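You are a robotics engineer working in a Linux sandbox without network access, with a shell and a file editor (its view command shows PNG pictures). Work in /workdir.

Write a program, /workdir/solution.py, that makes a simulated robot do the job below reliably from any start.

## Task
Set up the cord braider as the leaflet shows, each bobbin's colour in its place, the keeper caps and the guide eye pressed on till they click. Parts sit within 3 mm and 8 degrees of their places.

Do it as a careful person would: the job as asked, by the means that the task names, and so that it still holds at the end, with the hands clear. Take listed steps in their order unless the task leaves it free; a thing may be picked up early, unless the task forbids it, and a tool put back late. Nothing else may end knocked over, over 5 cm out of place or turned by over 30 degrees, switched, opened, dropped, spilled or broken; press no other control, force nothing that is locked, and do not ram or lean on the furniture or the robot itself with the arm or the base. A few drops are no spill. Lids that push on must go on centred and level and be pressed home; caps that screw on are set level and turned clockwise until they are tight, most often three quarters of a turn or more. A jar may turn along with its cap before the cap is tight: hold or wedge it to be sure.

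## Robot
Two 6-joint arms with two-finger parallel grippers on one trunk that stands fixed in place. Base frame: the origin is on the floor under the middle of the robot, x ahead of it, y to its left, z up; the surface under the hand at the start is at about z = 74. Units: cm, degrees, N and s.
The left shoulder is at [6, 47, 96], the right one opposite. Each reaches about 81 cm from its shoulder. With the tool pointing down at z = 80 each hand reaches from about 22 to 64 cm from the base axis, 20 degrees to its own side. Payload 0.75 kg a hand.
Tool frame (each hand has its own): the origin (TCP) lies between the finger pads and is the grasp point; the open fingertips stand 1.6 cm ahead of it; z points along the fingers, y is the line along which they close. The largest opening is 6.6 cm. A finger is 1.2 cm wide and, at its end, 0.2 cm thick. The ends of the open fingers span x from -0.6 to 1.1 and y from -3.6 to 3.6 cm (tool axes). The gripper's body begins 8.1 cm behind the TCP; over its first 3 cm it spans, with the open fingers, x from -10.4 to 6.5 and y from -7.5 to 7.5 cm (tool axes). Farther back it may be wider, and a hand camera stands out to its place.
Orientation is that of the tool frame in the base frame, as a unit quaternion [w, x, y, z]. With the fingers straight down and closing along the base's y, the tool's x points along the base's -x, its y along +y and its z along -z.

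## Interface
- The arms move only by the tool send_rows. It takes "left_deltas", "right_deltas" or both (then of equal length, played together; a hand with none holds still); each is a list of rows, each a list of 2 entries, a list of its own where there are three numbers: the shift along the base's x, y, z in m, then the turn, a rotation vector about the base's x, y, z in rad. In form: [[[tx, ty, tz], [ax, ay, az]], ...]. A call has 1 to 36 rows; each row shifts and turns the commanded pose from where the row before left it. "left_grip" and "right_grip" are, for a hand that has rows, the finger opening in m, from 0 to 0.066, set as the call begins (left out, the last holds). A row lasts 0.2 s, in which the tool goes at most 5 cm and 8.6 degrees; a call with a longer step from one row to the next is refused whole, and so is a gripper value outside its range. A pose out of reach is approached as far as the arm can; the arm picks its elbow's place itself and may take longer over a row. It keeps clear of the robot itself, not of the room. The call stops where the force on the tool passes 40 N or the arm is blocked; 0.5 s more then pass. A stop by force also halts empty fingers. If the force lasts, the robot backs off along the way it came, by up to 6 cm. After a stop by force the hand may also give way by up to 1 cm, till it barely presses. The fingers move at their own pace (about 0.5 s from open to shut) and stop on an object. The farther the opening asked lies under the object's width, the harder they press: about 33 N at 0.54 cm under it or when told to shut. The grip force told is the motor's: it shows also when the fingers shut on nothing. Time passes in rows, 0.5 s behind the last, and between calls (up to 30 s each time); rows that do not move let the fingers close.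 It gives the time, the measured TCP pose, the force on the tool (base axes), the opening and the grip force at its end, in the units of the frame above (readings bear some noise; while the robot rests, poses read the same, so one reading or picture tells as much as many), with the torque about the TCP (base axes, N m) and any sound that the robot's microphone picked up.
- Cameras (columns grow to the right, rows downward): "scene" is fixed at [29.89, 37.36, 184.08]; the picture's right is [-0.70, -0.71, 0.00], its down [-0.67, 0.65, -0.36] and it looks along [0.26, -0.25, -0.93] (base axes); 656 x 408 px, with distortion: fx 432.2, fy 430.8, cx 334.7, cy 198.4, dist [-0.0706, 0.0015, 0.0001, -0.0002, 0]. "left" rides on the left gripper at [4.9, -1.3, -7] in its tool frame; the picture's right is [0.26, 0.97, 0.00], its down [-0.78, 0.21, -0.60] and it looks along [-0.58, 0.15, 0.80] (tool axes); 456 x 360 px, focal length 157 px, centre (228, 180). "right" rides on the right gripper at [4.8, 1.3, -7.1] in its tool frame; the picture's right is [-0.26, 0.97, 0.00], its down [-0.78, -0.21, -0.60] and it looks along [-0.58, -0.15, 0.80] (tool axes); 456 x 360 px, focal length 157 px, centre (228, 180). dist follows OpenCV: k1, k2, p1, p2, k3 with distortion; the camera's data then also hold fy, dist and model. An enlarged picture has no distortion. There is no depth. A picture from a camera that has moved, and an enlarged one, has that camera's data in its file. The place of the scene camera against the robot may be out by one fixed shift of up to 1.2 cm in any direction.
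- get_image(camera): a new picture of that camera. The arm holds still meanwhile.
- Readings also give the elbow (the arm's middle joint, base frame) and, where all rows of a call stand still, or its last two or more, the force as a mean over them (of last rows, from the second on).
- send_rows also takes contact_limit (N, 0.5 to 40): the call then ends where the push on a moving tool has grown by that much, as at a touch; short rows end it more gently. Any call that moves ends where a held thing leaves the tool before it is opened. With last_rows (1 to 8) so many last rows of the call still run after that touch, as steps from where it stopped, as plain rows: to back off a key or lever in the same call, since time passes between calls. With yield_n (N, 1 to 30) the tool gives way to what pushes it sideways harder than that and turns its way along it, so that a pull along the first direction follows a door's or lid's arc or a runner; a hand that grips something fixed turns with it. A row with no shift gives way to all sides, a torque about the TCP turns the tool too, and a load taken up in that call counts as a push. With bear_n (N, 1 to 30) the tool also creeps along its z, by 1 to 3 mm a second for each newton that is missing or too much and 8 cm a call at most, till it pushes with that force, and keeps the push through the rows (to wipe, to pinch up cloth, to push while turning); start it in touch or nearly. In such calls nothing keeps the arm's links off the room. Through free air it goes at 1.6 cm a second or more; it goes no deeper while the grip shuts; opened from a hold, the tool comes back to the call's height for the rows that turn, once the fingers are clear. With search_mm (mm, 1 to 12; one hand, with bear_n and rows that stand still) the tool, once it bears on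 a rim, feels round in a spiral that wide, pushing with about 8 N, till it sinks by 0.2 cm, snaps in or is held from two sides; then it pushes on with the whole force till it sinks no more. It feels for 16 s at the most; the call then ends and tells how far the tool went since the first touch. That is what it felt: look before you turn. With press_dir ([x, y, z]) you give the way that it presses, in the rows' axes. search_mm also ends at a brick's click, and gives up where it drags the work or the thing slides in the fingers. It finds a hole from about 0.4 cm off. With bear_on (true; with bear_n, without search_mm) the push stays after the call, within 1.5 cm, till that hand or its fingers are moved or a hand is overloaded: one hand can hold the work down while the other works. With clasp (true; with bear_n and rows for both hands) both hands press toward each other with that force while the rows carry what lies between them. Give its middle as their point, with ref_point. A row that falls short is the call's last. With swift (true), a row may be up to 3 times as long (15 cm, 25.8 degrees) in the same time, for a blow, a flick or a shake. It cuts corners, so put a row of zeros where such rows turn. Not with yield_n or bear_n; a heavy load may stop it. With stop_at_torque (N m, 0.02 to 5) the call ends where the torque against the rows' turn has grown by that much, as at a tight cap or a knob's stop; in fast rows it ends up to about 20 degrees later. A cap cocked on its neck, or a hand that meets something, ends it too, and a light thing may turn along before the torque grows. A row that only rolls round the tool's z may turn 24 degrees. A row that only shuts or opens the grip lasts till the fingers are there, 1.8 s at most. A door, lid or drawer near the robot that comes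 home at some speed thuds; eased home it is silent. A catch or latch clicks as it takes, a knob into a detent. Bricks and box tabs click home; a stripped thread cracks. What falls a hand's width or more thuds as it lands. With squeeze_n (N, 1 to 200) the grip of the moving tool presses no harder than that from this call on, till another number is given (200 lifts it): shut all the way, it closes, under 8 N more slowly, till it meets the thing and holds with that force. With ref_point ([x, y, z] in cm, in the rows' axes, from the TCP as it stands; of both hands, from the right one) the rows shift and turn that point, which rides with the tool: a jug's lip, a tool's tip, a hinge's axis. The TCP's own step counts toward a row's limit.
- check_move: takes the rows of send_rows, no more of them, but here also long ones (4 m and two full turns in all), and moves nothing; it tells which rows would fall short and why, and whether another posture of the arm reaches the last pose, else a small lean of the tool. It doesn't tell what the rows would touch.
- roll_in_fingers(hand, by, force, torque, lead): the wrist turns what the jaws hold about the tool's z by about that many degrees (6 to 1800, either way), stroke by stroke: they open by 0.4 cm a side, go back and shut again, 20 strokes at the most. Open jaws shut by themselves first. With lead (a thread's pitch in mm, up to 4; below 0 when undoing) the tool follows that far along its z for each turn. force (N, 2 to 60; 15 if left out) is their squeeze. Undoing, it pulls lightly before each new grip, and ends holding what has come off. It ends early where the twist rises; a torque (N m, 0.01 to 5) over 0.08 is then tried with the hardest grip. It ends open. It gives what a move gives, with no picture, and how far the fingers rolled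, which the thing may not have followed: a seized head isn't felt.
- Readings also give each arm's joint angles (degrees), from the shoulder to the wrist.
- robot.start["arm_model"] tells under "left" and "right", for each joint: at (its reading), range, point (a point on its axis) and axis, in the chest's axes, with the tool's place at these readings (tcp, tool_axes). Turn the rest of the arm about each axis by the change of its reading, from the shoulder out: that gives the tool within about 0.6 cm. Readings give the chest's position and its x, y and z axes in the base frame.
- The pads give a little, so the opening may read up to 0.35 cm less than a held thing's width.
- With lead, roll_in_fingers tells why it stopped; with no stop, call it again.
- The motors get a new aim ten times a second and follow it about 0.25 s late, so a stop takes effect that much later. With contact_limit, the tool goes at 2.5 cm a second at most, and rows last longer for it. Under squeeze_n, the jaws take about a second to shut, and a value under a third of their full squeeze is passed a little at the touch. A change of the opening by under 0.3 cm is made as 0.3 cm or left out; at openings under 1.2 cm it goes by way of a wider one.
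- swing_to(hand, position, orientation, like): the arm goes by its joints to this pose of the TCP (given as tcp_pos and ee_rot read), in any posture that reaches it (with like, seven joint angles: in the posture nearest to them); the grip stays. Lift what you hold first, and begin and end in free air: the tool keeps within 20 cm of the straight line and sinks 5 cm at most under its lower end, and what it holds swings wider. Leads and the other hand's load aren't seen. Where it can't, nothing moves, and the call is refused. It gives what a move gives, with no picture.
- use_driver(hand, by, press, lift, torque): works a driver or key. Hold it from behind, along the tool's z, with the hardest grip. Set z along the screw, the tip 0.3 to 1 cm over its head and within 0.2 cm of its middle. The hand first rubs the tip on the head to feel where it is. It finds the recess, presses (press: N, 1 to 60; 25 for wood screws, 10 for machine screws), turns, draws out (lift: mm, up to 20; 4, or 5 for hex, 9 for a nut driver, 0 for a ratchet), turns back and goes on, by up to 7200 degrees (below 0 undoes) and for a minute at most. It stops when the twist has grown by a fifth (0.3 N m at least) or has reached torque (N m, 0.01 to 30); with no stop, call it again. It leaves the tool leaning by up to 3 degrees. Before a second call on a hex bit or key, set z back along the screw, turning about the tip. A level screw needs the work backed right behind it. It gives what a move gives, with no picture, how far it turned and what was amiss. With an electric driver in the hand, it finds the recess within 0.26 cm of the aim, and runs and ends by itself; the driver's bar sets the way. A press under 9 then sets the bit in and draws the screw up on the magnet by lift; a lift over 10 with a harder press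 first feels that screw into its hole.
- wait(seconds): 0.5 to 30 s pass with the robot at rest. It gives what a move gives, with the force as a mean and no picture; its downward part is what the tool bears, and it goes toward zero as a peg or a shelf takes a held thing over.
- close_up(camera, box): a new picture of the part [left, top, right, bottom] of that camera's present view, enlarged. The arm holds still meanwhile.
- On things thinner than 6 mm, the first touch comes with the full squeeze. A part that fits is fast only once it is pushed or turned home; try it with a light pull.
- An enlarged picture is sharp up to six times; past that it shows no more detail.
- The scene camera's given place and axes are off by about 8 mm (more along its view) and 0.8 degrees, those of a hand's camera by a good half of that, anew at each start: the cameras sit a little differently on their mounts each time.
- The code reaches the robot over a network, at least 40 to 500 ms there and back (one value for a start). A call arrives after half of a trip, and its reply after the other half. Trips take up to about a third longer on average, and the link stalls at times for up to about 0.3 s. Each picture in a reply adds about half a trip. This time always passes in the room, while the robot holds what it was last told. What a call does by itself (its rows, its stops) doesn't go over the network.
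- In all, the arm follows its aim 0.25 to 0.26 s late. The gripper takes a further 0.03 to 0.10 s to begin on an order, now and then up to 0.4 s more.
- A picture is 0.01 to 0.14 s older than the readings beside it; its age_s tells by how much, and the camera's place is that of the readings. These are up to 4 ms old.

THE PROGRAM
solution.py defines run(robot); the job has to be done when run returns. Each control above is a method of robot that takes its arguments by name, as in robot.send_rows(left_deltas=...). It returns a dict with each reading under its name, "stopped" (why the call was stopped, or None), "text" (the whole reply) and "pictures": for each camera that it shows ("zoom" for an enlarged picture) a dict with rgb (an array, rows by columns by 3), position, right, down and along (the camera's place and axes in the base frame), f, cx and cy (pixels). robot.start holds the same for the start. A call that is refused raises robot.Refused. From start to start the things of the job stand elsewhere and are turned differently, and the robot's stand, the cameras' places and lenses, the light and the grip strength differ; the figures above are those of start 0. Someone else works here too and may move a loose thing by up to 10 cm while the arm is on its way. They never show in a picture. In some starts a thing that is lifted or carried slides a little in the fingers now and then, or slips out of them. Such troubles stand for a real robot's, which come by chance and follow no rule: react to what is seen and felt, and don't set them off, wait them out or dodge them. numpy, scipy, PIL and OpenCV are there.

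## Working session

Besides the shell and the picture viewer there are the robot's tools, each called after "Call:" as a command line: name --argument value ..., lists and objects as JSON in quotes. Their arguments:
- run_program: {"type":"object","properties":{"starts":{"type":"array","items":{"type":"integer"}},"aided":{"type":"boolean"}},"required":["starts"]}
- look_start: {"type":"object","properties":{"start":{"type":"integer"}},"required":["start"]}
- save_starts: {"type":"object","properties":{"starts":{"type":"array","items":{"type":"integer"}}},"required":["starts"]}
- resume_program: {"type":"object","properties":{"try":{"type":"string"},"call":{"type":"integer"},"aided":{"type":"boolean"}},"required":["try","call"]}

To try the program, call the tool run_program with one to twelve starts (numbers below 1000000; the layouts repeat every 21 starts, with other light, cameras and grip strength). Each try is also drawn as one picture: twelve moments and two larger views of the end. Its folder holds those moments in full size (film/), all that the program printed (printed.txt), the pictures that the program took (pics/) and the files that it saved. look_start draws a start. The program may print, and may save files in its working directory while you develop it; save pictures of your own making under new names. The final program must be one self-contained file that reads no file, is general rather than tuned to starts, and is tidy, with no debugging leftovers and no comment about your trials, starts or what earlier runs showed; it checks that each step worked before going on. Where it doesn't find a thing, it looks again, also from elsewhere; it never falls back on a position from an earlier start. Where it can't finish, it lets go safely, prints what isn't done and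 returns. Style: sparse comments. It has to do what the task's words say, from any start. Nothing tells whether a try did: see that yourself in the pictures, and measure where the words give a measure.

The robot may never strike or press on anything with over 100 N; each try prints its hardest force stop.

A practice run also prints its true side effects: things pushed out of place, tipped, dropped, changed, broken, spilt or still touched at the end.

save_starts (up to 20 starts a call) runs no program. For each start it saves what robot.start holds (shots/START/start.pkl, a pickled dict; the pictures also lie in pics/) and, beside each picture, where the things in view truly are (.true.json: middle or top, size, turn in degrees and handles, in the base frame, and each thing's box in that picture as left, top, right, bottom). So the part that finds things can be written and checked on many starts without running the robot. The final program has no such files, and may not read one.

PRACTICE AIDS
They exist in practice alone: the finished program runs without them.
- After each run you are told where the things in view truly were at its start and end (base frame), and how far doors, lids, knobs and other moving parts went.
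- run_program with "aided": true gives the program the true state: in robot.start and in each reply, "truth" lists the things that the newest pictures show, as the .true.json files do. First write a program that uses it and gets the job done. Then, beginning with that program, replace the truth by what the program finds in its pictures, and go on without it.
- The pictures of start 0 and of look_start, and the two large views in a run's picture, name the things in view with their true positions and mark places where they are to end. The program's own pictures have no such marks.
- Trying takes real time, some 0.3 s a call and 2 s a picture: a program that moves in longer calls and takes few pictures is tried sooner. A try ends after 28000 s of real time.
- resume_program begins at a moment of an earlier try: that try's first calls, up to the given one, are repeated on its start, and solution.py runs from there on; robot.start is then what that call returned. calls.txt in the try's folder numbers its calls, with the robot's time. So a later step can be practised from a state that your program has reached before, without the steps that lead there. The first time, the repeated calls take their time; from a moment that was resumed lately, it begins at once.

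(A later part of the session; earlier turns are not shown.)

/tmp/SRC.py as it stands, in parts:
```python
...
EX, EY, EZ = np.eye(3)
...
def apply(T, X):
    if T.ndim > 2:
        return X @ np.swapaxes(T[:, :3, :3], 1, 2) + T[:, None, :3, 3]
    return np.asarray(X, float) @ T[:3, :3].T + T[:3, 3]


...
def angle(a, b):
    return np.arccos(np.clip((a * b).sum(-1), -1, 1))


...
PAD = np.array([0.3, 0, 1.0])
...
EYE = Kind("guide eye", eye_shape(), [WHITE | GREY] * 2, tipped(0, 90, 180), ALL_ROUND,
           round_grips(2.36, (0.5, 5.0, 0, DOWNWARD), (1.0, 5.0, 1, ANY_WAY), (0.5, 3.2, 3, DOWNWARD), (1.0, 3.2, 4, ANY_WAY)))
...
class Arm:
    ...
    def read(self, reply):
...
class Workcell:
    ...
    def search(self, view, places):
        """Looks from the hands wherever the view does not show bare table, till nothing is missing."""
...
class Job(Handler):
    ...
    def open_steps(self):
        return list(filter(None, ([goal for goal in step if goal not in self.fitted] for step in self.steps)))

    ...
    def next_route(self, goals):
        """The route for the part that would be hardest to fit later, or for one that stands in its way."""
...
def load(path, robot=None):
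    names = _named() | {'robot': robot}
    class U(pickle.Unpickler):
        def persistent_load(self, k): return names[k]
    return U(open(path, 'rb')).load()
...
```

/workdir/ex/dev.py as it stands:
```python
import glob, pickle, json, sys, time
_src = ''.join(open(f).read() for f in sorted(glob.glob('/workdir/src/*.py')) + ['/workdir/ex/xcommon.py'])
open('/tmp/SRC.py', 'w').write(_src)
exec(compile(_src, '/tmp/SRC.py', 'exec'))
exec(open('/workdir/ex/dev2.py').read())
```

```bash
cd /workdir && cat src/a_geom.py src/b_kin.py src/b_shape.py src/d_view.py
```

```text
"""Sets up the cord braider. Lengths are in cm and angles in radians unless named otherwise."""
import contextlib
import copy
import functools
import itertools
import re

import cv2
import numpy as np
from scipy.optimize import linear_sum_assignment
from scipy.sparse.csgraph import dijkstra
from scipy.spatial import ConvexHull
from scipy.spatial.transform import Rotation

DEG = np.pi / 180
EX, EY, EZ = np.eye(3)
SCALE = np.r_[1, 1, 1, DEG, DEG, DEG]


# ---------------------------------------------------------------- geometry

def rot(v):
    return cv2.Rodrigues(np.asarray(v, float))[0]


def rotvec(R):
    return Rotation.from_matrix(R[:3, :3]).as_rotvec()


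def norm(v):
    return np.linalg.norm(v, axis=-1)


def unit(v):
    return v / np.maximum(norm(v), 1e-9)[..., None]


def pose(t=(0, 0, 0), R=np.eye(3)):
    T = np.zeros(np.broadcast_shapes(np.shape(t)[:-1], R.shape[:-2]) + (4, 4))
    T[..., :3, :3], T[..., :3, 3], T[..., 3, 3] = R[..., :3, :3], t, 1
    return T


def raised(T, height):
    return pose((0, 0, height)) @ T


def turn(v):
    return pose(R=rot(v))


def inv(T):
    return np.linalg.inv(T)


def apply(T, X):
    if T.ndim > 2:
        return X @ np.swapaxes(T[:, :3, :3], 1, 2) + T[:, None, :3, 3]
    return np.asarray(X, float) @ T[:3, :3].T + T[:3, 3]


def nudged(T, d):
    """T shifted by d[:3] and turned about its own origin by d[3:], both in world axes."""
    return pose(T[:3, 3] + d[:3], rot(d[3:]) @ T[:3, :3])


def offset(T, T0):
    return np.r_[T[:3, 3] - T0[:3, 3], rotvec(T[:3, :3] @ T0[:3, :3].T)]


def swing(a, b):
    """The least rotation that takes direction a to direction b."""
    c = np.cross(a, b)
    if norm(c) < 1e-9:
        c = 1e-8 * np.cross(a, EX if abs(a[0]) < 0.9 else EY)
    return rot(unit(c) * np.arctan2(norm(c), np.dot(a, b)))


def heading(v):
    return np.arctan2(v[1], v[0])


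def angle(a, b):
    return np.arccos(np.clip((a * b).sum(-1), -1, 1))


def lever(r):
    """Takes a small motion about one point to the same motion about a point r away."""
    A = np.eye(6)
    A[:3, 3:] = np.cross(np.eye(3), r).T
    return A


def spread(sigma, pivot=np.eye(4), T=None):
    """The covariance of the pose T, for errors of these sizes (cm and degrees) along and about the pivot's axes."""
    A = np.kron(np.eye(2), pivot[:3, :3]) * (sigma * SCALE)
    if T is not None:
        A = lever((T - pivot)[:3, 3]) @ A
    return A @ A.T


# ---------------------------------------------------------------- arm kinematics

UPPER, CRANK_ANGLE, FORE, HAND = np.hypot(5.955, 30), np.arctan2(5.955, 30), 30.0, 19.98


def euler_zy(a, b):
    ca, sa, cb, sb = np.cos(a), np.sin(a), np.cos(b), np.sin(b)
    return np.stack([ca * cb, -sa, ca * sb, sa * cb, ca, sa * sb, -sb, 0 * sa, cb], -1).reshape(*np.shape(a), 3, 3)


def elbow(shoulder, q):
    return shoulder + euler_zy(q[..., 0], q[..., 1]) @ [5.955, 0, 30]


def forward(shoulder, q):
    a, b, c, d, e, f = np.moveaxis(q, -1, 0)
    fore = euler_zy(a, b + c)
    R = fore @ euler_zy(d, e) @ euler_zy(f, 0 * f)
    return pose(elbow(shoulder, q) + FORE * fore[..., 2] + HAND * R[..., 2], R)


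def jacobian(q):
    T = forward(np.zeros(3), q + np.vstack([np.zeros(6), 1e-5 * np.eye(6)]))
    return np.array([offset(moved, T[0]) for moved in T[1:]]).T / 1e-5


def inverse(shoulder, T):
    """Joint angles, with the wrist bent downward, for a stack of tool poses; NaN where out of reach."""
    d = T[..., :3, 3] - HAND * T[..., :3, 2] - shoulder
    c = ((d * d).sum(-1) - UPPER ** 2 - FORE ** 2) / (2 * UPPER * FORE)
    bend = np.arccos(np.where(np.abs(c) < 1, c, np.nan))
    waist = np.arctan2(d[..., 1], d[..., 0])
    lift = np.arctan2(norm(d[..., :2]), d[..., 2]) - np.arctan2(FORE * np.sin(bend), UPPER + FORE * np.cos(bend))
    W = np.swapaxes(euler_zy(waist, lift + bend), -1, -2) @ T[..., :3, :3]
    return np.stack([waist, lift - CRANK_ANGLE, bend + CRANK_ANGLE, np.arctan2(W[..., 1, 2], W[..., 0, 2]),
                     np.arccos(np.clip(W[..., 2, 2], -1, 1)), np.arctan2(W[..., 2, 1], -W[..., 2, 0])], -1)


def hand_axes(azimuth, lean):
    """Tool axes with the jaws level and the fingers leaning from straight down toward the azimuth."""
    return euler_zy(*np.broadcast_arrays(azimuth, np.pi - lean))


# ---------------------------------------------------------------- shapes

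def box_corners(lo, hi):
    return np.array(list(itertools.product(*zip(lo, hi))), float)


def skin_points(corners, spacing):
    """Points on the surface of the convex hull of the corners, about spacing apart."""
    corners = np.asarray(corners, float)
    points = [corners]
    for face in corners[ConvexHull(corners).simplices]:
        n = int(np.ceil(norm(face - face[[1, 2, 0]]).max() / spacing * 2))
        points.append(np.array([(i, j, n - i - j) for i in range(n + 1) for j in range(n + 1 - i)]) @ face / n)
    points = np.vstack(points)
    return points[np.sort(np.unique(np.floor(points / spacing), axis=0, return_index=True)[1])]


class Shape:
    """A rigid thing: convex solids, and the edges by which a camera knows it."""

    def __init__(self, spacing=0.2):
        self.spacing = spacing
        self.hulls, self.corners, self.cones, self.bodies = [], [], [], []
        self.fixed = np.zeros((0, 7))

    def line(self, a, b, sign=0):
        self.fixed = np.vstack([self.fixed, self._samples(a, b, sign)])
        return self

    def _samples(self, a, b, sign=0):
        a, b = np.asarray(a, float), np.asarray(b, float)
        n = max(1, int(norm(b - a) / self.spacing))
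        s = (np.arange(n)[:, None] + 0.5) / n
        return np.c_[a + s * (b - a), np.tile(np.r_[unit(b - a), sign], (n, 1))]

    def loop(self, points):
        for a, b in zip(points, np.roll(points, -1, axis=0)):
            self.line(a, b)
        return self

    def circle(self, r, z, at=(0, 0), sign=0):
        n = max(10, int(2 * np.pi * r / self.spacing))
        a = np.arange(n) * 2 * np.pi / n
        c, s, o = np.cos(a), np.sin(a), np.ones(n)
        self.fixed = np.vstack([self.fixed, np.c_[at[0] + r * c, at[1] + r * s, z * o, -s, c, 0 * o, sign * o]])
        return self

    def solid(self, points):
        points = np.asarray(points, float)
        self.hulls.append(np.unique(ConvexHull(points).equations.round(5), axis=0))
        self.corners.append(points)
        return self

    def box(self, lo, hi, edges=True):
        points = box_corners(lo, hi)
        if edges:
            for a, b in itertools.combinations(points, 2):
                if np.count_nonzero(a != b) == 1:
                    self.line(a, b)
        self.bodies.append((points.mean(0), np.ptp(points, axis=0) / 2, False))
        return self.solid(points)

    def lathe(self, profile, at=(0, 0), edges=True):
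        """A convex turned piece; profile lists (radius, z) from the bottom up."""
        if edges:
            for r, z in profile:
                self.circle(r, z, at)
            self.cones += [(at, *p, *q) for p, q in zip(profile, profile[1:])]
        r, z = np.array(profile, float).T
        self.bodies.append((np.r_[at, (z[0] + z[-1]) / 2], np.r_[r.max(), r.max(), np.ptp(z) / 2], True))
        a = np.arange(20) * np.pi / 10
        return self.solid([(at[0] + r * np.cos(b), at[1] + r * np.sin(b), z) for r, z in profile for b in a])

    def bounds(self):
        points = np.vstack(self.corners)
        return box_corners(points.min(0), points.max(0))

    def hides(self, eye, X, skin=0.02):
        """Which of the points X lie behind this shape, shrunk by skin, as seen from eye."""
        hidden = np.zeros(len(X), bool)
        for planes in self.hulls:
            start = X @ planes[:, :3].T + planes[:, 3] + skin
            slope = (eye - X) @ planes[:, :3].T
            s = -start / np.where(np.abs(slope) < 1e-9, 1e-9, slope)
            enter = np.where(slope < 0, s, 0).max(1, initial=0)
            hidden |= enter < np.where(slope >= 0, s, 1).min(1, initial=1)
        return hidden

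    def edges(self, eye):
        """Rows of point, tangent and contrast sign for the edges that show from eye."""
        rows = [self.fixed]
        for at, r0, z0, r1, z1 in self.cones:
            d = eye[:2] - at
            c = (r0 + (r1 - r0) * (eye[2] - z0) / (z1 - z0)) / max(norm(d), 1e-6)
            if abs(c) < 1:
                for a in heading(d) + np.array([1, -1]) * np.arccos(c):
                    u = np.array([np.cos(a), np.sin(a)])
                    rows.append(self._samples(np.r_[at + r0 * u, z0], np.r_[at + r1 * u, z1]))
        rows = np.vstack(rows)
        return rows[~self.hides(eye, rows[:, :3])]

    def distance(self, X):
        best = np.full(X.shape[:-1], np.inf)
        for centre, half, round_ in self.bodies:
            d = np.abs(X - centre)
            d = np.stack([norm(d[..., :2]), d[..., 2]], -1) - half[1:] if round_ else d - half
            best = np.minimum(best, norm(np.maximum(d, 0)) + np.minimum(d.max(-1), 0))
        return best


# ---------------------------------------------------------------- pictures

class View:
    """A picture with its camera pose T; blockers are (shape, pose in the camera frame) pairs."""

    def __init__(self, picture, T=None, blockers=()):
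        self.rgb = np.asarray(picture["rgb"], np.float32)
        self.f = np.array([picture["f"], picture.get("fy", picture["f"])])
        self.centre = np.array([picture["cx"], picture["cy"]]) - 0.5
        self.k = picture["dist"][:2] if "dist" in picture else (0, 0)
        self.size = np.array(self.rgb.shape[1::-1])
        self.T = camera_pose(picture) if T is None else T
        self.blockers = list(blockers)
        c = np.log(self.rgb[::4, ::4].reshape(-1, 3) + 3)
        brown = np.all((c[:, :2] - c[:, 1:] > 0.08) & (c[:, :2] - c[:, 1:] < 0.42), axis=1)
        self.table = np.median(c[brown] if brown.any() else c, axis=0)
        self.tone = np.log(cv2.GaussianBlur(self.rgb, (0, 0), 0.7) + 0.6 * np.median(self.rgb) + 10)

    def local(self, X):
        return (np.asarray(X, float) - self.T[:3, 3]) @ self.T[:3, :3]

    def project(self, X):
        C = self.local(X)
        n = C[..., :2] / np.maximum(C[..., 2:], 0.3)
        r2 = np.minimum((n * n).sum(-1, keepdims=True), 2.0)
        return n * (1 + self.k[0] * r2 + self.k[1] * r2 * r2) * self.f + self.centre

    def ray(self, u):
        n = m = (np.asarray(u, float) - self.centre) / self.f
        for _ in range(6):
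            r2 = (n * n).sum(-1, keepdims=True)
            n = m / (1 + self.k[0] * r2 + self.k[1] * r2 * r2)
        return unit(np.concatenate([n, np.ones_like(n[..., :1])], -1) @ self.T[:3, :3].T)

    def on_level(self, u, z):
        d = self.ray(u)
        return self.T[:3, 3] + d * (z - self.T[2, 3]) / np.minimum(d[..., 2:], -1e-3)

    def scale(self, T):
        """Pixels to the centimetre at the origin of T."""
        return self.f[0] / max(self.local(T[:3, 3])[2], 0.5 * norm(self.local(T[:3, 3])))

    def inside(self, u, margin=2):
        return np.all((u >= margin) & (u <= self.size - 1 - margin), axis=-1)

    def shows(self, X, others=()):
        C = self.local(X)
        seen = self.inside(self.project(X)) & (C[:, 2] > 1)
        skin = 2.5 / self.f[0]
        for shape, T in self.blockers + [(s, inv(self.T) @ P) for s, P in others]:
            back = inv(T)
            seen[seen] = ~shape.hides(back[:3, 3], apply(back, C[seen]), -skin * norm(T[:3, 3]))
        return seen

    def crop(self, X, margin):
        u, part_view = self.project(X), copy.copy(self)
        lo = np.clip(u.min(0) - margin, 0, self.size - 8).astype(int)
        hi = np.clip(u.max(0) + margin, lo + 8, self.size).astype(int)
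        part_view.rgb, part_view.tone = (image[lo[1]:hi[1], lo[0]:hi[0]] for image in (self.rgb, self.tone))
        part_view.centre, part_view.size = self.centre - lo, hi - lo
        return part_view

    def cover(self, items, grow):
        """A mask of what the blockers and the (shape, pose) items cover, widened by grow pixels."""
        mask = np.zeros(self.size[::-1], np.uint8)
        for shape, T in [(shape, self.T @ P) for shape, P in self.blockers] + items:
            for corners in shape.corners:
                if self.local(apply(T, corners))[:, 2].max() > 1:
                    cv2.fillConvexPoly(mask, cv2.convexHull(self.project(apply(T, corners)).astype(np.int32)), 1)
        return cv2.dilate(mask, np.ones((2 * grow + 1,) * 2, np.uint8))

    def tints(self, u):
        """The tint at each of a two-dimensional array of pixels; none outside the picture."""
        rgb, known = sample(self.rgb, u), TINTS[:, 1:] * [1, 1, 0.25]
        c = (np.log(rgb + 3) - self.table) @ [[1, 0, 1 / 12], [-1, 1, 1 / 12], [0, -1, 1 / 12]]
        nearest = (c @ known.T - 0.5 * norm(known) ** 2).argmax(-1)
        return TINTS[nearest, 0].astype(int) * (self.inside(u) & rgb.any(-1))

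    def outline(self, shape, T, others=()):
        """World points, pixels, picture normals and contrast signs of the visible edges."""
        rows = shape.edges(apply(inv(T), self.T[:3, 3]))
        rows = rows[self.shows(apply(T, rows[:, :3]), others)]
        X = apply(T, rows[:, :3])
        u = self.project(X)
        t = unit(self.project(X + 0.01 * rows[:, 3:6] @ T[:3, :3].T) - u)
        return X, u, np.c_[-t[:, 1], t[:, 0]], rows[:, 6]

    def steps(self, u, n, sign, reach):
        """Offsets and strengths of the colour steps along each normal."""
        s = np.arange(-reach - 2, reach + 3)
        line = u[:, None] + s[None, :, None] * n[:, None]
        side = 1.5 * np.c_[-n[:, 1], n[:, 0]][:, None]
        a, b, c = (sample(self.tone, line + k * side) for k in (-1, 0, 1))
        mean = (a + b + c) / 3
        g = (mean[:, 2:] - mean[:, :-2]) / 2
        m = norm(g) * (g.sum(-1) * sign[:, None] >= 0)
        lo, mid, hi = m[:, :-2], m[:, 1:-1], m[:, 2:]
        peak = (mid > lo) & (mid >= hi) & (mid > 0.012) & (norm(a - c)[:, 2:-2] / 3 < 0.6 * mid + 0.005)
        shift = np.clip(0.5 * (hi - lo) / np.maximum(2 * mid - lo - hi, 1e-6), -0.5, 0.5)
        return s[2:-2] + shift, peak * mid ** 2 / (mid ** 2 + 0.04 ** 2)


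def camera_pose(picture):
    axes = np.array([picture["right"], picture["down"], picture["along"]], float).T
    return pose(picture["position"], rot(rotvec(axes)))


def sample(image, u):
    u = np.asarray(u, np.float32)
    return cv2.remap(image, u[..., 0], u[..., 1], cv2.INTER_LINEAR, borderMode=cv2.BORDER_REPLICATE)


class Fit:
    """A fitted pose, the share of its visible edges that were found, their count, and how firmly they hold it."""

    def __init__(self, T, share=0.0, count=0, info=np.zeros((6, 6)), pull=np.zeros(6)):
        self.T, self.share, self.count, self.info, self.pull = T, share, count, info, pull


def edge_terms(shape, T, view, reach, others=()):
    X, u, n, sign = view.outline(shape, T, others)
    if len(X) == 0:
        return np.zeros((0, 6)), np.zeros((0, 2 * reach + 1)), np.zeros((0, 2 * reach + 1))
    G = np.stack([((view.project(X + 0.01 * e) - u) * n).sum(1) * 100 for e in np.eye(3)], 1)
    return (np.c_[G, np.cross(X - T[:3, 3], G)], *view.steps(u, n, sign, reach))


def refine(shape, T, views, sigma, reach=6, others=(), prior=None):
    """Pulls the shape's edges onto those in the views; sigma is the covariance about the prior."""
    prior = T if prior is None else prior
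    stiff = np.linalg.inv(sigma)
    for span in (reach, max(3, reach // 2), 3):
        J, where, strength = map(np.vstack, zip(*[edge_terms(shape, T, v, span, others) for v in views]))
        if len(J) < 8:
            return Fit(T)
        d, pull = np.zeros(6), offset(prior, T)
        for width in np.geomspace(span / 2, 0.6, 6):
            w = strength * np.exp(-0.5 * ((where - (J @ d)[:, None]) / width) ** 2)
            w /= w.sum(1, keepdims=True) + 0.25
            info = J.T @ (J * w.sum(1)[:, None])
            d = np.linalg.solve(info + stiff, J.T @ (w * where).sum(1) + stiff @ pull)
        T = nudged(T, d)
    found = (strength * (np.abs(where - (J @ d)[:, None]) < 1.3)).max(1)
    return Fit(T, float(np.minimum(found / 0.35, 1).mean()), len(J), info, stiff @ offset(T, prior))


def slide(shape, T, view, reach, others=(), keep=3):
    """The best places for the shape when slid across the picture by up to reach pixels: (score, its point, pixel)."""
    X, u, n, sign = view.outline(shape, T, others)
    if len(X) < 8:
        return []
    pick = np.linspace(0, len(X) - 1, min(len(X), 160)).astype(int)
    u, n, sign = u[pick], n[pick], sign[pick]
    step = max(1.5, reach / 22)
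    tone = cv2.GaussianBlur(view.tone, (0, 0), 0.6 * step)
    gx, gy = (cv2.Sobel(tone, cv2.CV_32F, *o, scale=step / 8) for o in ((1, 0), (0, 1)))
    s = np.arange(-round(reach / step), round(reach / step) + 1) * step
    shifts = np.stack(np.meshgrid(s, s), -1).reshape(-1, 2)
    at = u[:, None] + shifts
    ax, ay = sample(gx, at), sample(gy, at)
    nx, ny = n.astype(np.float32).T[:, :, None, None]
    across, along = ax * nx + ay * ny, ay * nx - ax * ny
    m = np.maximum(norm(across) - 1.5 * norm(along), 0) * (across.sum(-1) * sign[:, None] >= 0) * view.inside(at)
    score = (m / (m + 0.05)).mean(0).reshape(len(s), len(s)).astype(np.float32)
    peaks = np.flatnonzero(score >= cv2.dilate(score, np.ones((5, 5))))
    peaks = peaks[np.argsort(-score.flat[peaks])[:keep]]
    return [(score.flat[i], apply(inv(T), X.mean(0)), view.project(X.mean(0)) + shifts[i]) for i in peaks]


def locate(shape, guesses, view, sigma, reach, others=(), tries=3):
    """Finds the shape within reach pixels of where one of the guessed poses puts it."""
    guesses = np.reshape(guesses, (-1, 4, 4))
    found = [(*s, T) for T in guesses for s in slide(shape, T, view, reach, others)]
    fits = [Fit(guesses[0])]
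    for _, point, pixel, T in sorted(found, key=lambda s: -s[0])[:tries]:
        for _ in range(2):
            X = apply(T, point)
            G = (view.project(X + 0.01 * np.eye(3)) - view.project(X)).T * 100 @ lever(X - T[:3, 3])[:3]
            T = nudged(T, sigma @ G.T @ np.linalg.solve(G @ sigma @ G.T + np.eye(2), pixel - view.project(X)))
        fits.append(refine(shape, T, [view], sigma, int(np.clip(reach / 4, 4, 10)), others))
    return max(fits, key=lambda f: f.share * min(f.count, 60))
```

```bash
cd /workdir && cp -r src ex/src_ctx7 && for r in 026_start135 026_start140; do echo == $r; awk '/guide eye .*->/{p=1} p' runs/$r/notes.txt | grep -v "    go\|creep" | awk '/crank .*->/{exit} {print}' | cut -c1-150 | head -90; done
```

```text
== 026_start135
right guide eye [52.55 -3.75 75.05] -> [26.01 -5.99 74.  ] lean 29 t 1179.1
 sight #97 0.68 270 own 1.00 [-0.01  0.14  0.35  0.53  0.24  0.31]
 sight #98 0.66 267 own 1.00 [-0.03 -0.   -0.04 -0.56  0.02 -0.29]
 sight #99 0.68 261 own 1.00 [-0.01 -0.   -0.06 -0.35  0.46 -0.2 ]
 at grasp [ 0.11 -0.02  0.01 -0.05 -0.15  0.04]
 gap 2.22 2.36
 held #100 0.65 216 [-0.02  0.05 -0.01 -0.57 -0.34 -0.33] gap 2.22
 held #101 0.66 228 [ 0.    0.01  0.02 -0.26  0.49 -0.13] gap 2.22
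   enter [ 0.01 -0.05  0.39] rot 0.5 aim [-0.24  0.17 -1.3 ] F [-4.02 -9.66 10.66] gap 2.22
   home [ 0.01 -0.04  0.38] rot 0.6 aim [-0.24  0.15 -1.49] F [-2.89 -7.87 12.29] gap 2.22
   relaxed [ 0.03 -0.02  0.38] rot 0.6 aim [-0.25  0.14 -0.79] F [-2.46 -5.03  5.57] gap 2.22
 sight #102 0.65 268 own 1.00 [ 0.09  0.01  0.37  0.12  0.21 -0.02]
left guide eye [26.1  -5.98 74.37] -> [49.2  10.86 91.6 ] lean 4 t 1250.5
 sight #103 0.90 282 own 0.95 [-0.1   0.05 -0.03  0.81  0.19 -0.03]
 sight #104 0.79 284 own 0.88 [ 0.02 -0.06 -0.15 -0.51  0.01  0.15]
 sight #105 0.80 284 own 0.94 [ 0.01  0.03 -0.05  0.02  0.41  0.1 ]
 at grasp [ 0.09 -0.02  0.04 -0.29 -0.21  0.03]
 gap 2.24 2.36
 held #106 0.74 256 [-0.09 -0.03  0.05  0.33  0.35 -0.06] gap 2.24
 base 0.97 225 [ 0.05 -0.01  0.02 -0.14 -0.1  -0.04]
 sight #107 0.89 130 own 1.00 [ 0.3   0.02 -0.01  0.01 -0.    0.16]
 held #108 0.66 256 [-0.01  0.01  0.01  0.35 -0.02 -0.04] gap 2.24
   enter [0.04 0.01 0.17] rot 0.4 aim [-0.04 -0.   -0.39] F [ 5.19 -3.86  3.54] gap 2.24
   home [0.05 0.01 0.16] rot 0.7 aim [-0.05 -0.01 -0.68] F [ 5.61 -3.82  5.99] gap 2.24
   press 3 [-0.09  0.05  0.16] rot 0.5 aim [ 0.05  0.03 -1.23] F [-2.86  1.74  2.91] gap 2.24
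   press 6 [-0.11  0.05  0.12] rot 0.2 aim [ 0.09  0.11 -1.73] F [-5.78  4.41  4.94] gap 2.24
   press 9 [0.06 0.02 0.11] rot 0.2 aim [-0.06  0.21 -2.26] F [-5.51  4.55  9.06] gap 2.24
   press 12 [0.09 0.01 0.1 ] rot 0.2 aim [-0.15  0.31 -2.79] F [-5.68  4.07 12.6 ] gap 2.24
   press 15 [0.1  0.02 0.09] rot 0.3 aim [-0.23  0.4  -3.31] F [-4.24  3.12 16.85] gap 2.24
   press 18 [0.1  0.01 0.08] rot 0.4 aim [-0.33  0.51 -3.84] F [ 0.81 -1.08 22.48] gap 2.24
   press 21 [0.1  0.02 0.08] rot 0.5 aim [-0.42  0.6  -4.37] F [ 0.11  0.04 25.95] gap 2.24
   press 24 [0.1  0.02 0.08] rot 0.5 aim [-0.52  0.7  -4.9 ] F [-2.28  0.98 26.82] gap 2.24
   press 27 [0.03 0.02 0.06] rot 0.4 aim [-0.55  0.82 -5.41] F [-6.36  4.45 27.47] gap 2.24
   press 30 [0.07 0.01 0.06] rot 0.4 aim [-0.66  0.93 -5.94] F [ 0.16 -0.28 35.28] gap 2.24
   relaxed [-0.2   0.08  0.57] rot 0.4 aim [ 0.2  -0.08 -0.4 ] F [-4.58  2.81 -2.08] gap 2.24
 base 0.98 250 [ 0.01 -0.01  0.   -0.07  0.08 -0.01]
 sight #109 0.59 284 own 0.99 [-0.    0.06  0.17  0.32  0.35  0.11]
TROUBLE the guide eye is not home t 1328.2
CK 615
cost 6.8
left guide eye [49.2  10.86 91.6 ] -> [49.2  10.86 91.6 ] lean 8 t 1335.2
 sight #110 0.89 284 own 0.99 [ 0.09  0.08  0.27  0.44 -0.6   0.02]
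 sight #111 0.72 237 own 0.96 [-0.01  0.02 -0.03 -0.27  0.2  -0.01]
 sight #112 0.73 232 own 0.97 [ 0.02  0.01 -0.05  0.77 -0.42  0.09]
 at grasp [ 0.08 -0.04  0.06 -0.19 -0.21  0.21]
 gap 2.22 2.36
   home [0.22 0.05 0.17] rot 0.9 aim [-0.44 -0.12 -1.36] F [ 4.53 -1.86  9.55] gap 2.22
   press 3 [0.22 0.05 0.16] rot 1.1 aim [-0.54  0.   -1.9 ] F [ 3.59 -1.3  11.69] gap 2.22
   press 6 [0.08 0.03 0.15] rot 0.4 aim [-0.5   0.14 -2.43] F [-3.84  3.71 10.94] gap 2.22
  TEXT ['heard: snap'] F [-3.8, 4.4, 13.9] [-0.2, -0.4, 0.1] call 634
   press 9 [0.12 0.06 0.05] rot 0.6 aim [-0.58  0.25 -2.87] F [-3.07  3.34 14.4 ] gap 2.22
  TEXT ['heard: pop'] F [4.7, -0.5, 10.6] [-0.4, -0.3, 0.0] call 635
   relaxed [-0.04  0.08  0.1 ] rot 0.4 aim [-0.17 -0.15 -0.6 ] F [-6.61  5.46  0.02] gap 2.22
  TEXT ['heard: snap'] F [1.2, 0.5, 0.0] [-0.4, -0.1, -0.1] call 637
 base 0.98 201 [ 0.06 -0.02 -0.01 -0.04 -0.03 -0.08]
CK 639
cost 11.2
== 026_start140
right guide eye [ 43.9  -13.54  75.05] -> [49.32  1.6  91.6 ] lean 30 t 1111.5
 sight #91 0.89 274 own 0.98 [-0.26 -0.05  0.18 -0.71  2.56  0.22]
 sight #92 0.78 268 own 0.95 [ 0.01  0.02 -0.04 -0.19  0.22  0.06]
 sight #93 0.79 271 own 0.91 [ 0.01  0.01 -0.04 -0.01 -0.18  0.02]
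 at grasp [ 0.01  0.07  0.06  0.16 -0.2   0.05]
 gap 2.21 2.36
 held #94 0.66 267 [-0.04  0.02  0.04  0.27 -0.21 -0.08] gap 2.21
 base 0.91 272 [-0.    0.05 -0.02  0.04 -0.02  0.04]
 sight #95 0.88 253 own 0.77 [ 0.03  0.08 -0.14 -0.01 -0.02 -0.08]
 held #96 0.61 263 [-0.01 -0.01  0.03 -0.02  0.06  0.01] gap 2.21
   enter [ 0.31 -0.07  0.64] rot 1.2 aim [-0.52  0.08 -1.76] F [1.34 0.83 6.  ] gap 2.21
   enter [ 0.22 -0.11  0.26] rot 0.6 aim [-0.45  0.31 -1.37] F [-5.54 -6.74  1.61] gap 2.21
   home [ 0.25 -0.08  0.26] rot 0.7 aim [-0.48  0.28 -1.67] F [-1.75 -3.45  4.54] gap 2.21
   press 3 [ 0.21 -0.08  0.23] rot 0.4 aim [-0.68  0.21 -2.42] F [-4.98 -7.33  6.84] gap 2.21
   press 6 [ 0.24 -0.06  0.23] rot 0.5 aim [-0.93  0.12 -3.19] F [-4.86 -7.66 11.  ] gap 2.21
   press 9 [ 0.19 -0.05  0.21] rot 0.2 aim [-1.12  0.02 -3.94] F [-4.34 -7.45 14.41] gap 2.21
   press 12 [ 0.28 -0.04  0.22] rot 0.4 aim [-1.44 -0.1  -4.71] F [ 0.8  -3.05 20.25] gap 2.21
   press 15 [ 0.29 -0.03  0.22] rot 0.5 aim [-1.72 -0.23 -5.46] F [ 0.47 -2.29 21.85] gap 2.21
   press 18 [ 0.22 -0.03  0.19] rot 0.4 aim [-1.94 -0.37 -6.18] F [ 2.31 -0.63 25.99] gap 2.21
   press 21 [ 0.16 -0.02  0.18] rot 0.3 aim [-2.13 -0.52 -6.92] F [-0.54 -3.91 28.19] gap 2.21
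   press 24 [ 0.12 -0.02  0.18] rot 0.3 aim [-2.32 -0.67 -7.66] F [ 2.34 -1.85 33.13] gap 2.21
   relaxed [ 0.03 -0.06  0.23] rot 0.4 aim [-0.25  0.26 -0.95] F [-6.3  -7.05  0.1 ] gap 2.21
 base 0.89 247 [ 0.03  0.01 -0.02  0.12  0.04  0.06]
 sight #97 0.81 263 own 0.97 [-0.11 -0.02  0.16 -0.88  0.92 -0.03]
TROUBLE the guide eye is not home t 1190.2
CK 539
cost 11.1
left guide eye [49.32  1.6  91.6 ] -> [49.32  1.6  91.6 ] lean 20 t 1198.2
 sight #98 0.83 274 own 1.00 [-0.14  0.17  0.19  1.1   0.66  0.02]
 sight #99 0.84 214 own 1.00 [-0.04  0.01 -0.01  0.36  0.59  0.18]
 sight #100 0.85 207 own 0.97 [ 0.02 -0.   -0.07 -0.13 -0.31 -0.15]
 at grasp [-0.04 -0.04  0.05 -0.21 -0.13 -0.08]
 gap 2.23 2.36
   home [0.24 0.15 0.13] rot 0.8 aim [-0.07  0.13 -1.83] F [ 2.94 -2.71  9.39] gap 2.23
   press 3 [0.23 0.15 0.13] rot 0.7 aim [-0.24  0.17 -2.53] F [-2.76  3.09  7.95] gap 2.23
   press 6 [0.17 0.15 0.12] rot 0.6 aim [-0.36  0.22 -3.2 ] F [-4.71  4.66 10.33] gap 2.23
   press 9 [0.17 0.14 0.11] rot 0.2 aim [-0.52  0.29 -3.89] F [-2.98  3.15 14.42] gap 2.23
   press 12 [0.2  0.14 0.11] rot 0.2 aim [-0.72  0.35 -4.58] F [-3.62  5.4  17.04] gap 2.23
   press 15 [0.22 0.13 0.09] rot 0.2 aim [-0.93  0.44 -5.24] F [ 0.91  1.25 23.52] gap 2.23
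   press 18 [0.22 0.13 0.09] rot 0.3 aim [-1.13  0.53 -5.91] F [-2.27  3.83 24.3 ] gap 2.23
   press 21 [0.15 0.14 0.08] rot 0.2 aim [-1.27  0.61 -6.58] F [-5.08  7.07 26.71] gap 2.23
   press 24 [0.14 0.14 0.07] rot 0.2 aim [-1.43  0.7  -7.24] F [-1.46  3.57 31.69] gap 2.23
   press 27 [0.12 0.14 0.07] rot 0.2 aim [-1.59  0.8  -7.91] F [-4.3  7.  33.5] gap 2.23
   relaxed [-0.03  0.25  0.15] rot 0.5 aim [ 0.21  0.02 -1.15] F [-7.16  6.63 -1.59] gap 2.23
 base 0.91 304 [-0.04 -0.04  0.01  0.01 -0.11 -0.09]
 sight #101 0.74 268 own 1.00 [-0.1   0.12  0.13  1.17  0.69  0.08]
TROUBLE the guide eye is not home t 1250.7
CK 574
cost 13.0
left guide eye [49.32  1.6  91.6 ] -> [49.32  1.6  91.6 ] lean 20 t 1258.6
 sight #102 0.86 237 own 1.00 [ 0.05 -0.08  0.05 -0.48 -1.91  0.17]
 sight #103 0.64 265 own 1.00 [ 0.09 -0.04  0.05 -0.79 -2.19 -0.19]
 sight #104 0.64 235 own 1.00 [ 0.02  0.01 -0.03 -0.48 -0.51 -0.56]
 at grasp [ 0.03  0.   -0.02 -0.11  0.01 -0.01]
 gap 2.26 2.36
   home [0.08 0.02 0.86] rot 1.6 aim [ 0.26  0.17 -0.85] F [-7.11  6.42 -1.45] gap 2.26
   press 3 [ 0.13 -0.02  0.61] rot 0.5 aim [ 0.13  0.35 -1.3 ] F [-7.25  5.84  0.01] gap 2.26
   press 6 [ 0.09 -0.01  0.26] rot 0.3 aim [ 0.08  0.51 -1.64] F [-5.06  3.34  2.  ] gap 2.26
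   press 9 [ 0.26 -0.01  0.2 ] rot 0.6 aim [-0.16  0.67 -2.27] F [ 2.77 -2.51  8.43] gap 2.26
   press 12 [ 0.17 -0.01  0.2 ] rot 0.5 aim [-0.24  0.82 -2.95] F [ 0.69 -1.43 10.82] gap 2.26
   press 15 [ 0.19 -0.01  0.18] rot 0.5 aim [-0.38  0.99 -3.6 ] F [ 3.71 -4.32 15.81] gap 2.26
  TEXT ['heard: snap'] F [-4.1, 2.9, 16.3] [0.4, 1.0, -0.6] call 596
   press 18 [ 0.03 -0.01  0.13] rot 0.3 aim [-0.36  1.16 -4.22] F [-3.68  2.18 15.91] gap 2.26
   relaxed [-0.02  0.09  0.43] rot 0.0 aim [0.36 0.11 0.28] F [-5.03  4.03 -5.26] gap 2.26
 base 0.97 311 [-0.02 -0.09  0.01 -0.17  0.05 -0.16]
CK 601
cost 10.9
```

```bash
cd /workdir && grep -n "^EYE" -A2 ex/src_ctx6/c_parts.py | cut -c1-200; cat > ex/t26.py <<'E'
import glob,re,sys
for f in sorted(sum([glob.glob('/workdir/runs/%s_*/notes.txt'%b) for b in sys.argv[2:]],[])):
    L=open(f).read().split('\n'); out=[]; cur=None
    for l in L:
        m=re.match(r'(left|right) (.*) \[(.*)\] -> \[(.*)\] lean (\d+)',l)
        if m:
            z=float(m[4].split()[2]); cur=None
            if sys.argv[1] in m[2] and z>80: cur=dict(h=m[1][0],lean=m[5],ev=[],last=None); out.append(cur)
        elif cur is not None:
            m=re.match(r'\s+(enter|home|press \d+) \[(.*?)\].* F \[(.*?)\]',l)
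            if m: 
                cur['last']='%s xyz %s F%.0f'%(m[1],','.join('%.2f'%float(v) for v in m[2].split()),float(m[3].split()[2]))
                if cur['ev'] and cur['ev'][-1].endswith('@'): cur['ev'][-1]+=cur['last']
            m=re.search(r'heard: ([a-z, ]+)',l)
            if m: cur['ev'].append(m[1]+'@')
    print(f.split('/')[3], ' | '.join('%s%s %s'%(c['h'],c['lean'],' '.join(c['ev']) or 'NONE '+str(c['last'])) for c in out))
E
python ex/t26.py eye 020 021 023 024 025 026; grep -l "pop" runs/02*/notes.txt
```

```text
5:EYE_SEAT, OPEN = (0, 0, 12.9), 6.6
6-
7-
--
167:EYE = Kind("guide eye", eye_shape(), [WHITE | GREY] * 2, tipped(0, 90, 180), ALL_ROUND, 5.0,
168-           round_grips(2.36, (1.0, 1.1), ANY_WAY))
169-# The arch's bar is taken flat by its sides, or else across its diagonal, where the squeeze does not twist it.
020_start42 
020_start46 
020_start52 r56 snap@press 9 xyz -0.09,-0.01,-0.05 F16
020_start54 
020_start60 r9 snap@press 15 xyz 0.06,-0.02,0.19 F17
020_start70 l15 snap@press 9 xyz 0.04,0.01,-0.02 F14
021_start63 
021_start65 r30 snap@press 9 xyz -0.02,-0.05,0.05 F15
021_start67 r28 snap@press 15 xyz -0.03,0.11,-0.04 F13
021_start72 
021_start75 l0 snap@press 9 xyz -0.06,0.09,0.07 F16
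021_start77 
023_start64 
023_start66 l18 snap@press 15 xyz 0.13,-0.01,0.16 F16
023_start84 l8 snap@press 15 xyz 0.08,0.07,0.15 F15
023_start93 l4 snap@press 15 xyz 0.10,0.07,0.09 F14
023_start96 l0 snap@press 9 xyz 0.03,0.04,0.07 F17
023_start98 r29 snap@press 9 xyz 0.27,-0.10,0.11 F14
024_start100 l22 snap@press 9 xyz -0.01,0.04,0.10 F15
024_start101 l24 snap@press 9 xyz 0.21,0.05,0.08 F15
024_start103 r28 snap@press 12 xyz 0.07,-0.04,-0.01 F16
024_start89 l5 snap@press 15 xyz 0.15,0.06,0.11 F17
024_start90 
024_start92 r27 snap@press 12 xyz 0.12,0.03,0.02 F16
024_start95 r26 snap@press 12 xyz 0.02,0.01,0.29 F15
024_start97 r27 NONE None | r29 snap@press 12 xyz 0.11,-0.09,0.13 F15
025_start105 l8 snap@press 15 xyz 0.03,0.06,0.07 F14
025_start108 l22 snap@press 15 xyz 0.15,0.08,0.36 F16
025_start111 
025_start112 l3 snap@press 9 xyz 0.06,0.04,0.07 F15
025_start115 r54 snap@press 6 xyz 0.08,0.03,0.17 F15
025_start117 l0 snap@press 6 xyz 0.17,0.07,0.11 F16
026_start128 r32 snap@press 9 xyz 0.19,0.05,0.08 F14
026_start130 r29 NONE home xyz 0.12,0.28,0.06 F14 | l21 NONE home xyz -0.02,-0.18,0.20 F10 | l20 NONE home xyz -0.03,-0.09,0.32 F9 | l28 NONE home xyz 0.02,-0.14,0.18 F10 | l19 NONE home xyz -0.05,0.01,0.21 F11 | l19 NONE home xyz -0.05,-0.14,0.32 F11
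026_start132 l12 snap@press 12 xyz -0.04,-0.02,0.04 F22
026_start135 l4 NONE press 30 xyz 0.07,0.01,0.06 F35 | l8 snap@press 9 xyz 0.12,0.06,0.05 F14 pop@ snap@
026_start140 r30 NONE press 24 xyz 0.12,-0.02,0.18 F33 | l20 NONE press 27 xyz 0.12,0.14,0.07 F34 | l20 snap@press 18 xyz 0.03,-0.01,0.13 F16
026_start153 l12 snap@press 15 xyz 0.07,0.11,0.12 F16
runs/026_start135/notes.txt
```

```bash
cd /workdir && cat ex/t11.py ex/dev2.py | cut -c1-220; for r in 026_start135 026_start140 026_start132 026_start128 026_start153; do grep -B2 "guide eye .*->" runs/$r/notes.txt | grep "CK\|guide eye .*->" | cut -c1-100; done
```

```text
exec(open('/workdir/ex/dev.py').read())
def ck(run,i=0):
    fs=sorted(glob.glob('/workdir/runs/%s/ck*.pkl'%run),key=lambda f:int(f.split('ck')[-1][:-4])); return load(fs[i])
def pic(f):
    d=json.load(open(f[:-4]+'.json')); d['rgb']=cv2.imread(f)[...,::-1]; return d
if __name__=='__main__':
  ims=[]
  for run in ('020_start42','020_start60','020_start52'):
    job=ck(run)
    zs=[f for f in sorted(glob.glob('/workdir/runs/%s/pics/*_zoom.png'%run)) if pic(f)['rgb'].shape[1]==456]
    arm=job.arms[0]; d=pic(zs[0]); print(run,arm.x[MOUNT]/SCALE,job.arms[1].x[MOUNT]/SCALE)
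    v=View(d,arm.mount()); sh=copy.copy(fingers(6.6)); sh.hulls=[]
    ims.append(draw(v,[(sh,np.eye(4))],1.5))
  job=ck('020_start42',-4); arm=job.arms[0]
  v,Ts=rawview('020_start42',41); T=v.T@inv(arm.mount()); T=raised(T,2.35-3.6); print('lean',angle(T[:3,2],-EZ)/DEG,T[:3,3],heading(T[:3,2])/DEG)
  P=apply(T,hand_points(.5)); print('lowest',P[P[:,2].argmin()],hand_points(.5)[P[:,2].argmin()]); d=job.base.distance(P); print(d.min(),hand_points(.5)[d.argmin()], arm.joints(T)/DEG)
  grid(ims,2,'m.png')
def draw(view, items, scale=1.5):
    im = cv2.resize(np.clip(view.rgb[..., ::-1], 0, 255).astype(np.uint8), None, fx=scale, fy=scale, interpolation=cv2.INTER_CUBIC)
    cols = [(0, 255, 0), (0, 0, 255), (255, 255, 0), (255, 0, 255), (0, 255, 255)]
    for k, (shape, T) in enumerate(items):
        for u in view.outline(shape, T)[1]:
            p = np.round((u + 0.5) * scale - 0.5).astype(int)
            im[p[1]:p[1] + 1 + (scale > 1.6), p[0]:p[0] + 1 + (scale > 1.6)] = cols[k % 5]
    return im
def grid(ims, cols, name):
    h = max(i.shape[0] for i in ims); w = max(i.shape[1] for i in ims)
    M = np.zeros(((len(ims) + cols - 1) // cols * h, cols * w, 3), np.uint8)
    for k, i in enumerate(ims): M[k // cols * h:k // cols * h + i.shape[0], k % cols * w:k % cols * w + i.shape[1]] = i
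    cv2.imwrite('/workdir/pics/' + name, M)
def surveys(pat='*'):
    for d in sorted(glob.glob('/workdir/runs/%s/survey.png' % pat)):
        d = d[:-11]
        if d[-11:-8] in ('009', '011', '012', '013', '014'): continue
        B, T, f, truth = pickle.load(open(d + '/frame.pkl', 'rb')); rgb = cv2.imread(d + '/survey.png')[..., ::-1]
        yield d.split('/')[-1], View(dict(rgb=rgb, f=f, cx=rgb.shape[1] / 2, cy=rgb.shape[0] / 2), T), B, truth
def rawview(run, i):
    jpg, f, c, T, Ts = pickle.load(open('/workdir/runs/%s/raw.pkl' % run, 'rb'))[i]
    return View(dict(rgb=cv2.imdecode(jpg, 1)[..., ::-1], f=f[0], cx=c[0] + .5, cy=c[1] + .5), T), Ts
def lookview(run, n):
    f, T, B = pickle.load(open('/workdir/runs/%s/rawlook%d.pkl' % (run, n), 'rb')); rgb = cv2.imread('/workdir/runs/%s/rawlook%d.jpg' % (run, n))[..., ::-1]
    return View(dict(rgb=rgb, f=f[0], cx=rgb.shape[1] / 2, cy=rgb.shape[0] / 2), T), B
KINDS = {'bobbin carrier': CARRIER, 'keeper cap': CAP, 'ceramic guide eye': EYE, 'guide arch': ARCH, 'hand crank': CRANK, 'carrier holder': CARRIER_HOLDER} | {c + ' cord bobbin': k for c, k in BOBBINS.items()}
def from_truth(truth):
    out = []
    for t in truth:
        if t['name'] not in KINDS: continue
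        k = KINDS[t['name']]; T = pose(t['centre'], rot(t['yaw'] * DEG * EZ) @ rot(t['tilt'] * DEG * EY)) @ pose(-k.shape.bounds().mean(0))
        out.append(part(k, T, {ARCH: 3.4, CRANK: 1.6}.get(k, 0)))
        if k in (ARCH, CRANK): out.append(part(ARCH_HOLDER if k is ARCH else CRANK_HOLDER, T))
    return out
CK 540
right guide eye [52.55 -3.75 75.05] -> [26.01 -5.99 74.  ] lean 29 t 1179.1
left guide eye [26.1  -5.98 74.37] -> [49.2  10.86 91.6 ] lean 4 t 1250.5
CK 615
left guide eye [49.2  10.86 91.6 ] -> [49.2  10.86 91.6 ] lean 8 t 1335.2
CK 497
right guide eye [ 43.9  -13.54  75.05] -> [49.32  1.6  91.6 ] lean 30 t 1111.5
CK 539
left guide eye [49.32  1.6  91.6 ] -> [49.32  1.6  91.6 ] lean 20 t 1198.2
CK 574
left guide eye [49.32  1.6  91.6 ] -> [49.32  1.6  91.6 ] lean 20 t 1258.6
CK 494
right guide eye [59.74 -3.73 74.05] -> [26.01  1.51 74.  ] lean 60 t 1091.5
left guide eye [25.99  1.58 74.1 ] -> [49.48  7.44 91.6 ] lean 12 t 1153.0
CK 439
right guide eye [ 63.2  -10.39  74.03] -> [49.16 -3.28 91.6 ] lean 32 t 1040.6
CK 526
right guide eye [58.92 -4.61 74.04] -> [26.01  1.51 74.  ] lean 60 t 1065.2
left guide eye [26.01  1.62 74.07] -> [48.76  6.64 91.6 ] lean 12 t 1125.8
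```

```bash
cd /workdir && cat ex/dev.py | cut -c1-200; cat > ex/t27.py <<'E'
__name__='x'
exec(open('/workdir/ex/t11.py').read())
for run,n in (('026_start135',540),('026_start135',615),('026_start140',497),('026_start140',539),('026_start140',574),('026_start132',494),('026_start128',439),('026_start153',526)):
    job=load('/workdir/runs/%s/ck%d.pkl'%(run,n))
    c,t,moves=job.next_route(job.open_steps()[0])
    print(run,n,[(a.name,round(float(apply(EYE.grasps[g],PAD)[2]-.6*max(np.cos(l:=angle(EYE.grasps[g][:3,2],-EZ)),0)-.7*abs(np.sin(l))),2),EYE.opening[g]) for a,k,g,p in moves])
E
python ex/t27.py
```

```text
import glob, pickle, json, sys, time
_src = ''.join(open(f).read() for f in sorted(glob.glob('/workdir/src/*.py')) + ['/workdir/ex/xcommon.py'])
open('/tmp/SRC.py', 'w').write(_src)
exec(compile(_src, '/tmp/SRC.py', 'exec'))
exec(open('/workdir/ex/dev2.py').read())
026_start135 540 [('right', 1.0, np.float64(5.0)), ('left', 0.5, np.float64(5.0))]
026_start135 615 [('left', 0.5, np.float64(5.0))]
026_start140 497 [('right', 0.5, np.float64(5.0))]
026_start140 539 [('left', 0.5, np.float64(5.0))]
026_start140 574 [('left', 0.5, np.float64(5.0))]
026_start132 494 [('right', 1.0, np.float64(3.2)), ('left', 0.5, np.float64(5.0))]
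026_start128 439 [('right', 1.0, np.float64(5.0))]
026_start153 526 [('right', 1.0, np.float64(3.2)), ('left', 0.5, np.float64(5.0))]
```

```bash
cd /workdir && ls runs/026_start132 | grep -v "^dbg\|^ck\|look" ; cat runs/026_start132/printed.txt | head; for r in runs/02[3456]*; do echo -n "$(basename $r) "; awk '/guide eye .*-> .* 91.6/{p=1} p&&/ base /{b=1;next} b&&/sight/{print $0; exit}' $r/notes.txt | cut -c1-90; echo; done | grep sight
```

```text
calls.txt
film.png
notes.txt
printed.txt
raw.pkl
solution.py
The braider is set up.

023_start66  sight #105 0.87 254 own 0.77 [ 0.04  0.03 -0.16 -0.   -0.   -0.01]
023_start84  sight #130 0.92 183 own 0.89 [-0.03 -0.02 -0.08  0.01  0.02 -0.04]
023_start93  sight #116 0.82 139 own 1.00 [-0.33 -0.03 -0.05 -0.   -0.   -0.02]
023_start96  sight #109 0.96 141 own 1.00 [-0.02  0.   -0.13  0.    0.    0.03]
023_start98  sight #87 0.91 239 own 0.76 [ 0.03  0.11 -0.15  0.   -0.01 -0.  ]
024_start100  sight #92 0.90 314 own 0.79 [ 0.    0.05 -0.13 -0.    0.03  0.02]
024_start101  sight #103 0.92 375 own 0.82 [-0.01  0.05 -0.13  0.    0.03 -0.01]
024_start103  sight #90 0.88 265 own 0.76 [-0.02 -0.03 -0.06 -0.01 -0.01 -0.05]
024_start89  sight #107 0.90 147 own 1.00 [ 0.04  0.02 -0.1  -0.    0.    0.01]
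024_start92  sight #81 0.90 213 own 0.77 [ 0.01 -0.04 -0.08  0.   -0.    0.05]
024_start95  sight #94 0.96 139 own 1.00 [ 0.   -0.01 -0.17 -0.    0.01  0.01]
024_start97  sight #81 0.81 273 own 0.75 [ 0.29 -0.06 -0.05  0.02  0.05 -0.04]
025_start105  sight #133 0.89 127 own 1.00 [ 0.    0.   -0.11 -0.    0.    0.01]
025_start108  sight #93 0.82 367 own 0.79 [-0.26 -0.03 -0.16  0.   -0.1   0.1 ]
025_start112  sight #113 0.97 143 own 1.00 [ 0.01  0.06 -0.11 -0.01 -0.   -0.1 ]
025_start115  sight #80 0.92 227 own 1.00 [ 0.08  0.02 -0.11  0.    0.01  0.01]
025_start117  sight #103 0.96 158 own 1.00 [ 0.02  0.03 -0.1   0.01  0.    0.06]
026_start128  sight #82 0.82 170 own 1.00 [ 0.01 -0.04 -0.16 -0.    0.02  0.1 ]
026_start130  sight #86 0.02 63 own 0.00 [-0.25  0.12 -0.04 -0.38  0.09 -1.41]
026_start132  sight #99 0.89 163 own 0.84 [ 0.02  0.01 -0.11  0.01  0.02 -0.06]
026_start135  sight #107 0.89 130 own 1.00 [ 0.3   0.02 -0.01  0.01 -0.    0.16]
026_start140  sight #95 0.88 253 own 0.77 [ 0.03  0.08 -0.14 -0.01 -0.02 -0.08]
026_start153  sight #99 0.82 149 own 0.88 [ 0.   -0.03 -0.15 -0.   -0.   -0.12]
```

```bash
cd /workdir && python ex/t26.py cap 023 024 025 026 | sed 's/xyz [^ ]* //g; s/snap@//g; s/press /p/g' | cut -c1-170; cat shots/0/pics/*scene.true.json | head -c 700
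```

```text
023_start64 l20 p18 F24 | l0 p9 F15 | l32 p24 F27 | r28 p18 F21
023_start66 l28 p15 F19 | r36 p12 F18 | r25 p9 F13 | r10 p21 F25
023_start84 l0 p6 F16 | l16 p9 F11 | l0 p12 F21 | l33 p12 F15
023_start93 l0 p12 F21 | l16 p18 F24 | l33 p24 F28 | r28 p9 F12
023_start96 l0 p18 F25 | l0 p6 F18 | l21 p6 F11 | l4 p15 F19
023_start98 l16 p18 F24 | r23 p21 F27 | r24 p18 F21 | r9 p12 F19
024_start100 l16 p12 F18 | r25 p15 F24 | r24 p9 F13 | r8 p24 F29
024_start101 l4 p12 F20 | r43 p12 F17 | r24 p6 F15 | l19 p12 F19
024_start103 r12 p24 F29 | l16 p12 F19 | r20 p18 F27 | r24 p15 F19
024_start89 l0 p3 F14 | l16 p21 F25 | r28 p3 F11 | l1 p12 F18
024_start90 l0 p9 F17 | r32 p9 F13 | r16 p18 F22 | l9 p9 F14
024_start92 r41 p15 F18 | r24 p15 F19 | r24 p12 F17 | r8 p15 F19
024_start95 r28 p21 F27 | r24 p9 F14 | l17 NONE None | l16 p24 F27 | r8 p15 F22
024_start97 r23 p18 F23 | r25 p12 F16 | l20 p15 F21 | r9 p15 F23
025_start105 l0 p18 F26 | l16 p21 F26 | l0 p9 F18 | l32 p24 F26
025_start108 l32 NONE p36 F35 | r36 p15 F20 | r24 p21 F24 | r8 p9 F17 | l16 p24 F28
025_start111 l0 p6 F12 | r32 p18 F25 | r21 p18 F27 | l9 p15 F25
025_start112 l1 p18 F26 | l12 p21 F25 | r28 p12 F18 | l5 p24 F29
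025_start115 r20 p18 F25 | r8 p18 F24 | r4 p18 F28 | r4 p9 F18
025_start117 l0 p18 F24 | l0 p12 F21 | l20 p9 F14 | l4 p18 F26
026_start128 r32 p18 F22 | r16 p18 F21 | r16 p12 F19 | r1 p9 F16
026_start130 l16 p9 F15 | r25 p12 F18 | r24 p21 F25 | r8 p21 F25
026_start132 l0 p12 F23 | r32 p12 F16 | r16 p18 F22 | l10 p9 F13
026_start135 l0 p15 F24 | l16 p18 F24 | l33 p15 F18 | r28 p12 F17
026_start140 l16 NONE None | r24 p9 F12 | r24 p15 F20 | l15 p27 F27 | r10 p9 F17
026_start153 l0 p18 F26 | r33 p24 F27 | r21 p6 F11 | l9 p18 F21
{"time_s": 0.0, "things": [{"name": "bobbin carrier", "centre": [35.1, 13.9, 78.7], "size": [3.4, 3.4, 9.5], "yaw": -79.0, "tilt": 0, "foot_top_z": [74.0, 83.5], "box": [380, 268, 393, 283]}, {"name": "red cord bobbin", "centre": [49.1, -26.9, 76.6], "size": [3.9, 3.9, 5.2], "yaw": 27.0, "tilt": 0, "foot_top_z": [74.0, 79.2], "box": [443, 131, 461, 153]}, {"name": "bobbin carrier", "centre": [36.2, 28.6, 75.2], "size": [3.4, 3.4, 9.5], "yaw": 150.0, "tilt": 100, "foot_top_z": [72.4, 77.9], "box": [328, 298, 353, 331]}, {"name": "gold cord bobbin", "centre": [53.5, -36.1, 76.6], "size": [3.9, 3.9, 5.2], "yaw": 138.0, "tilt": 0, "foot_top_z": [74.0, 79.2], "box": [452, 104, 470, 124]}, {"name"
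```

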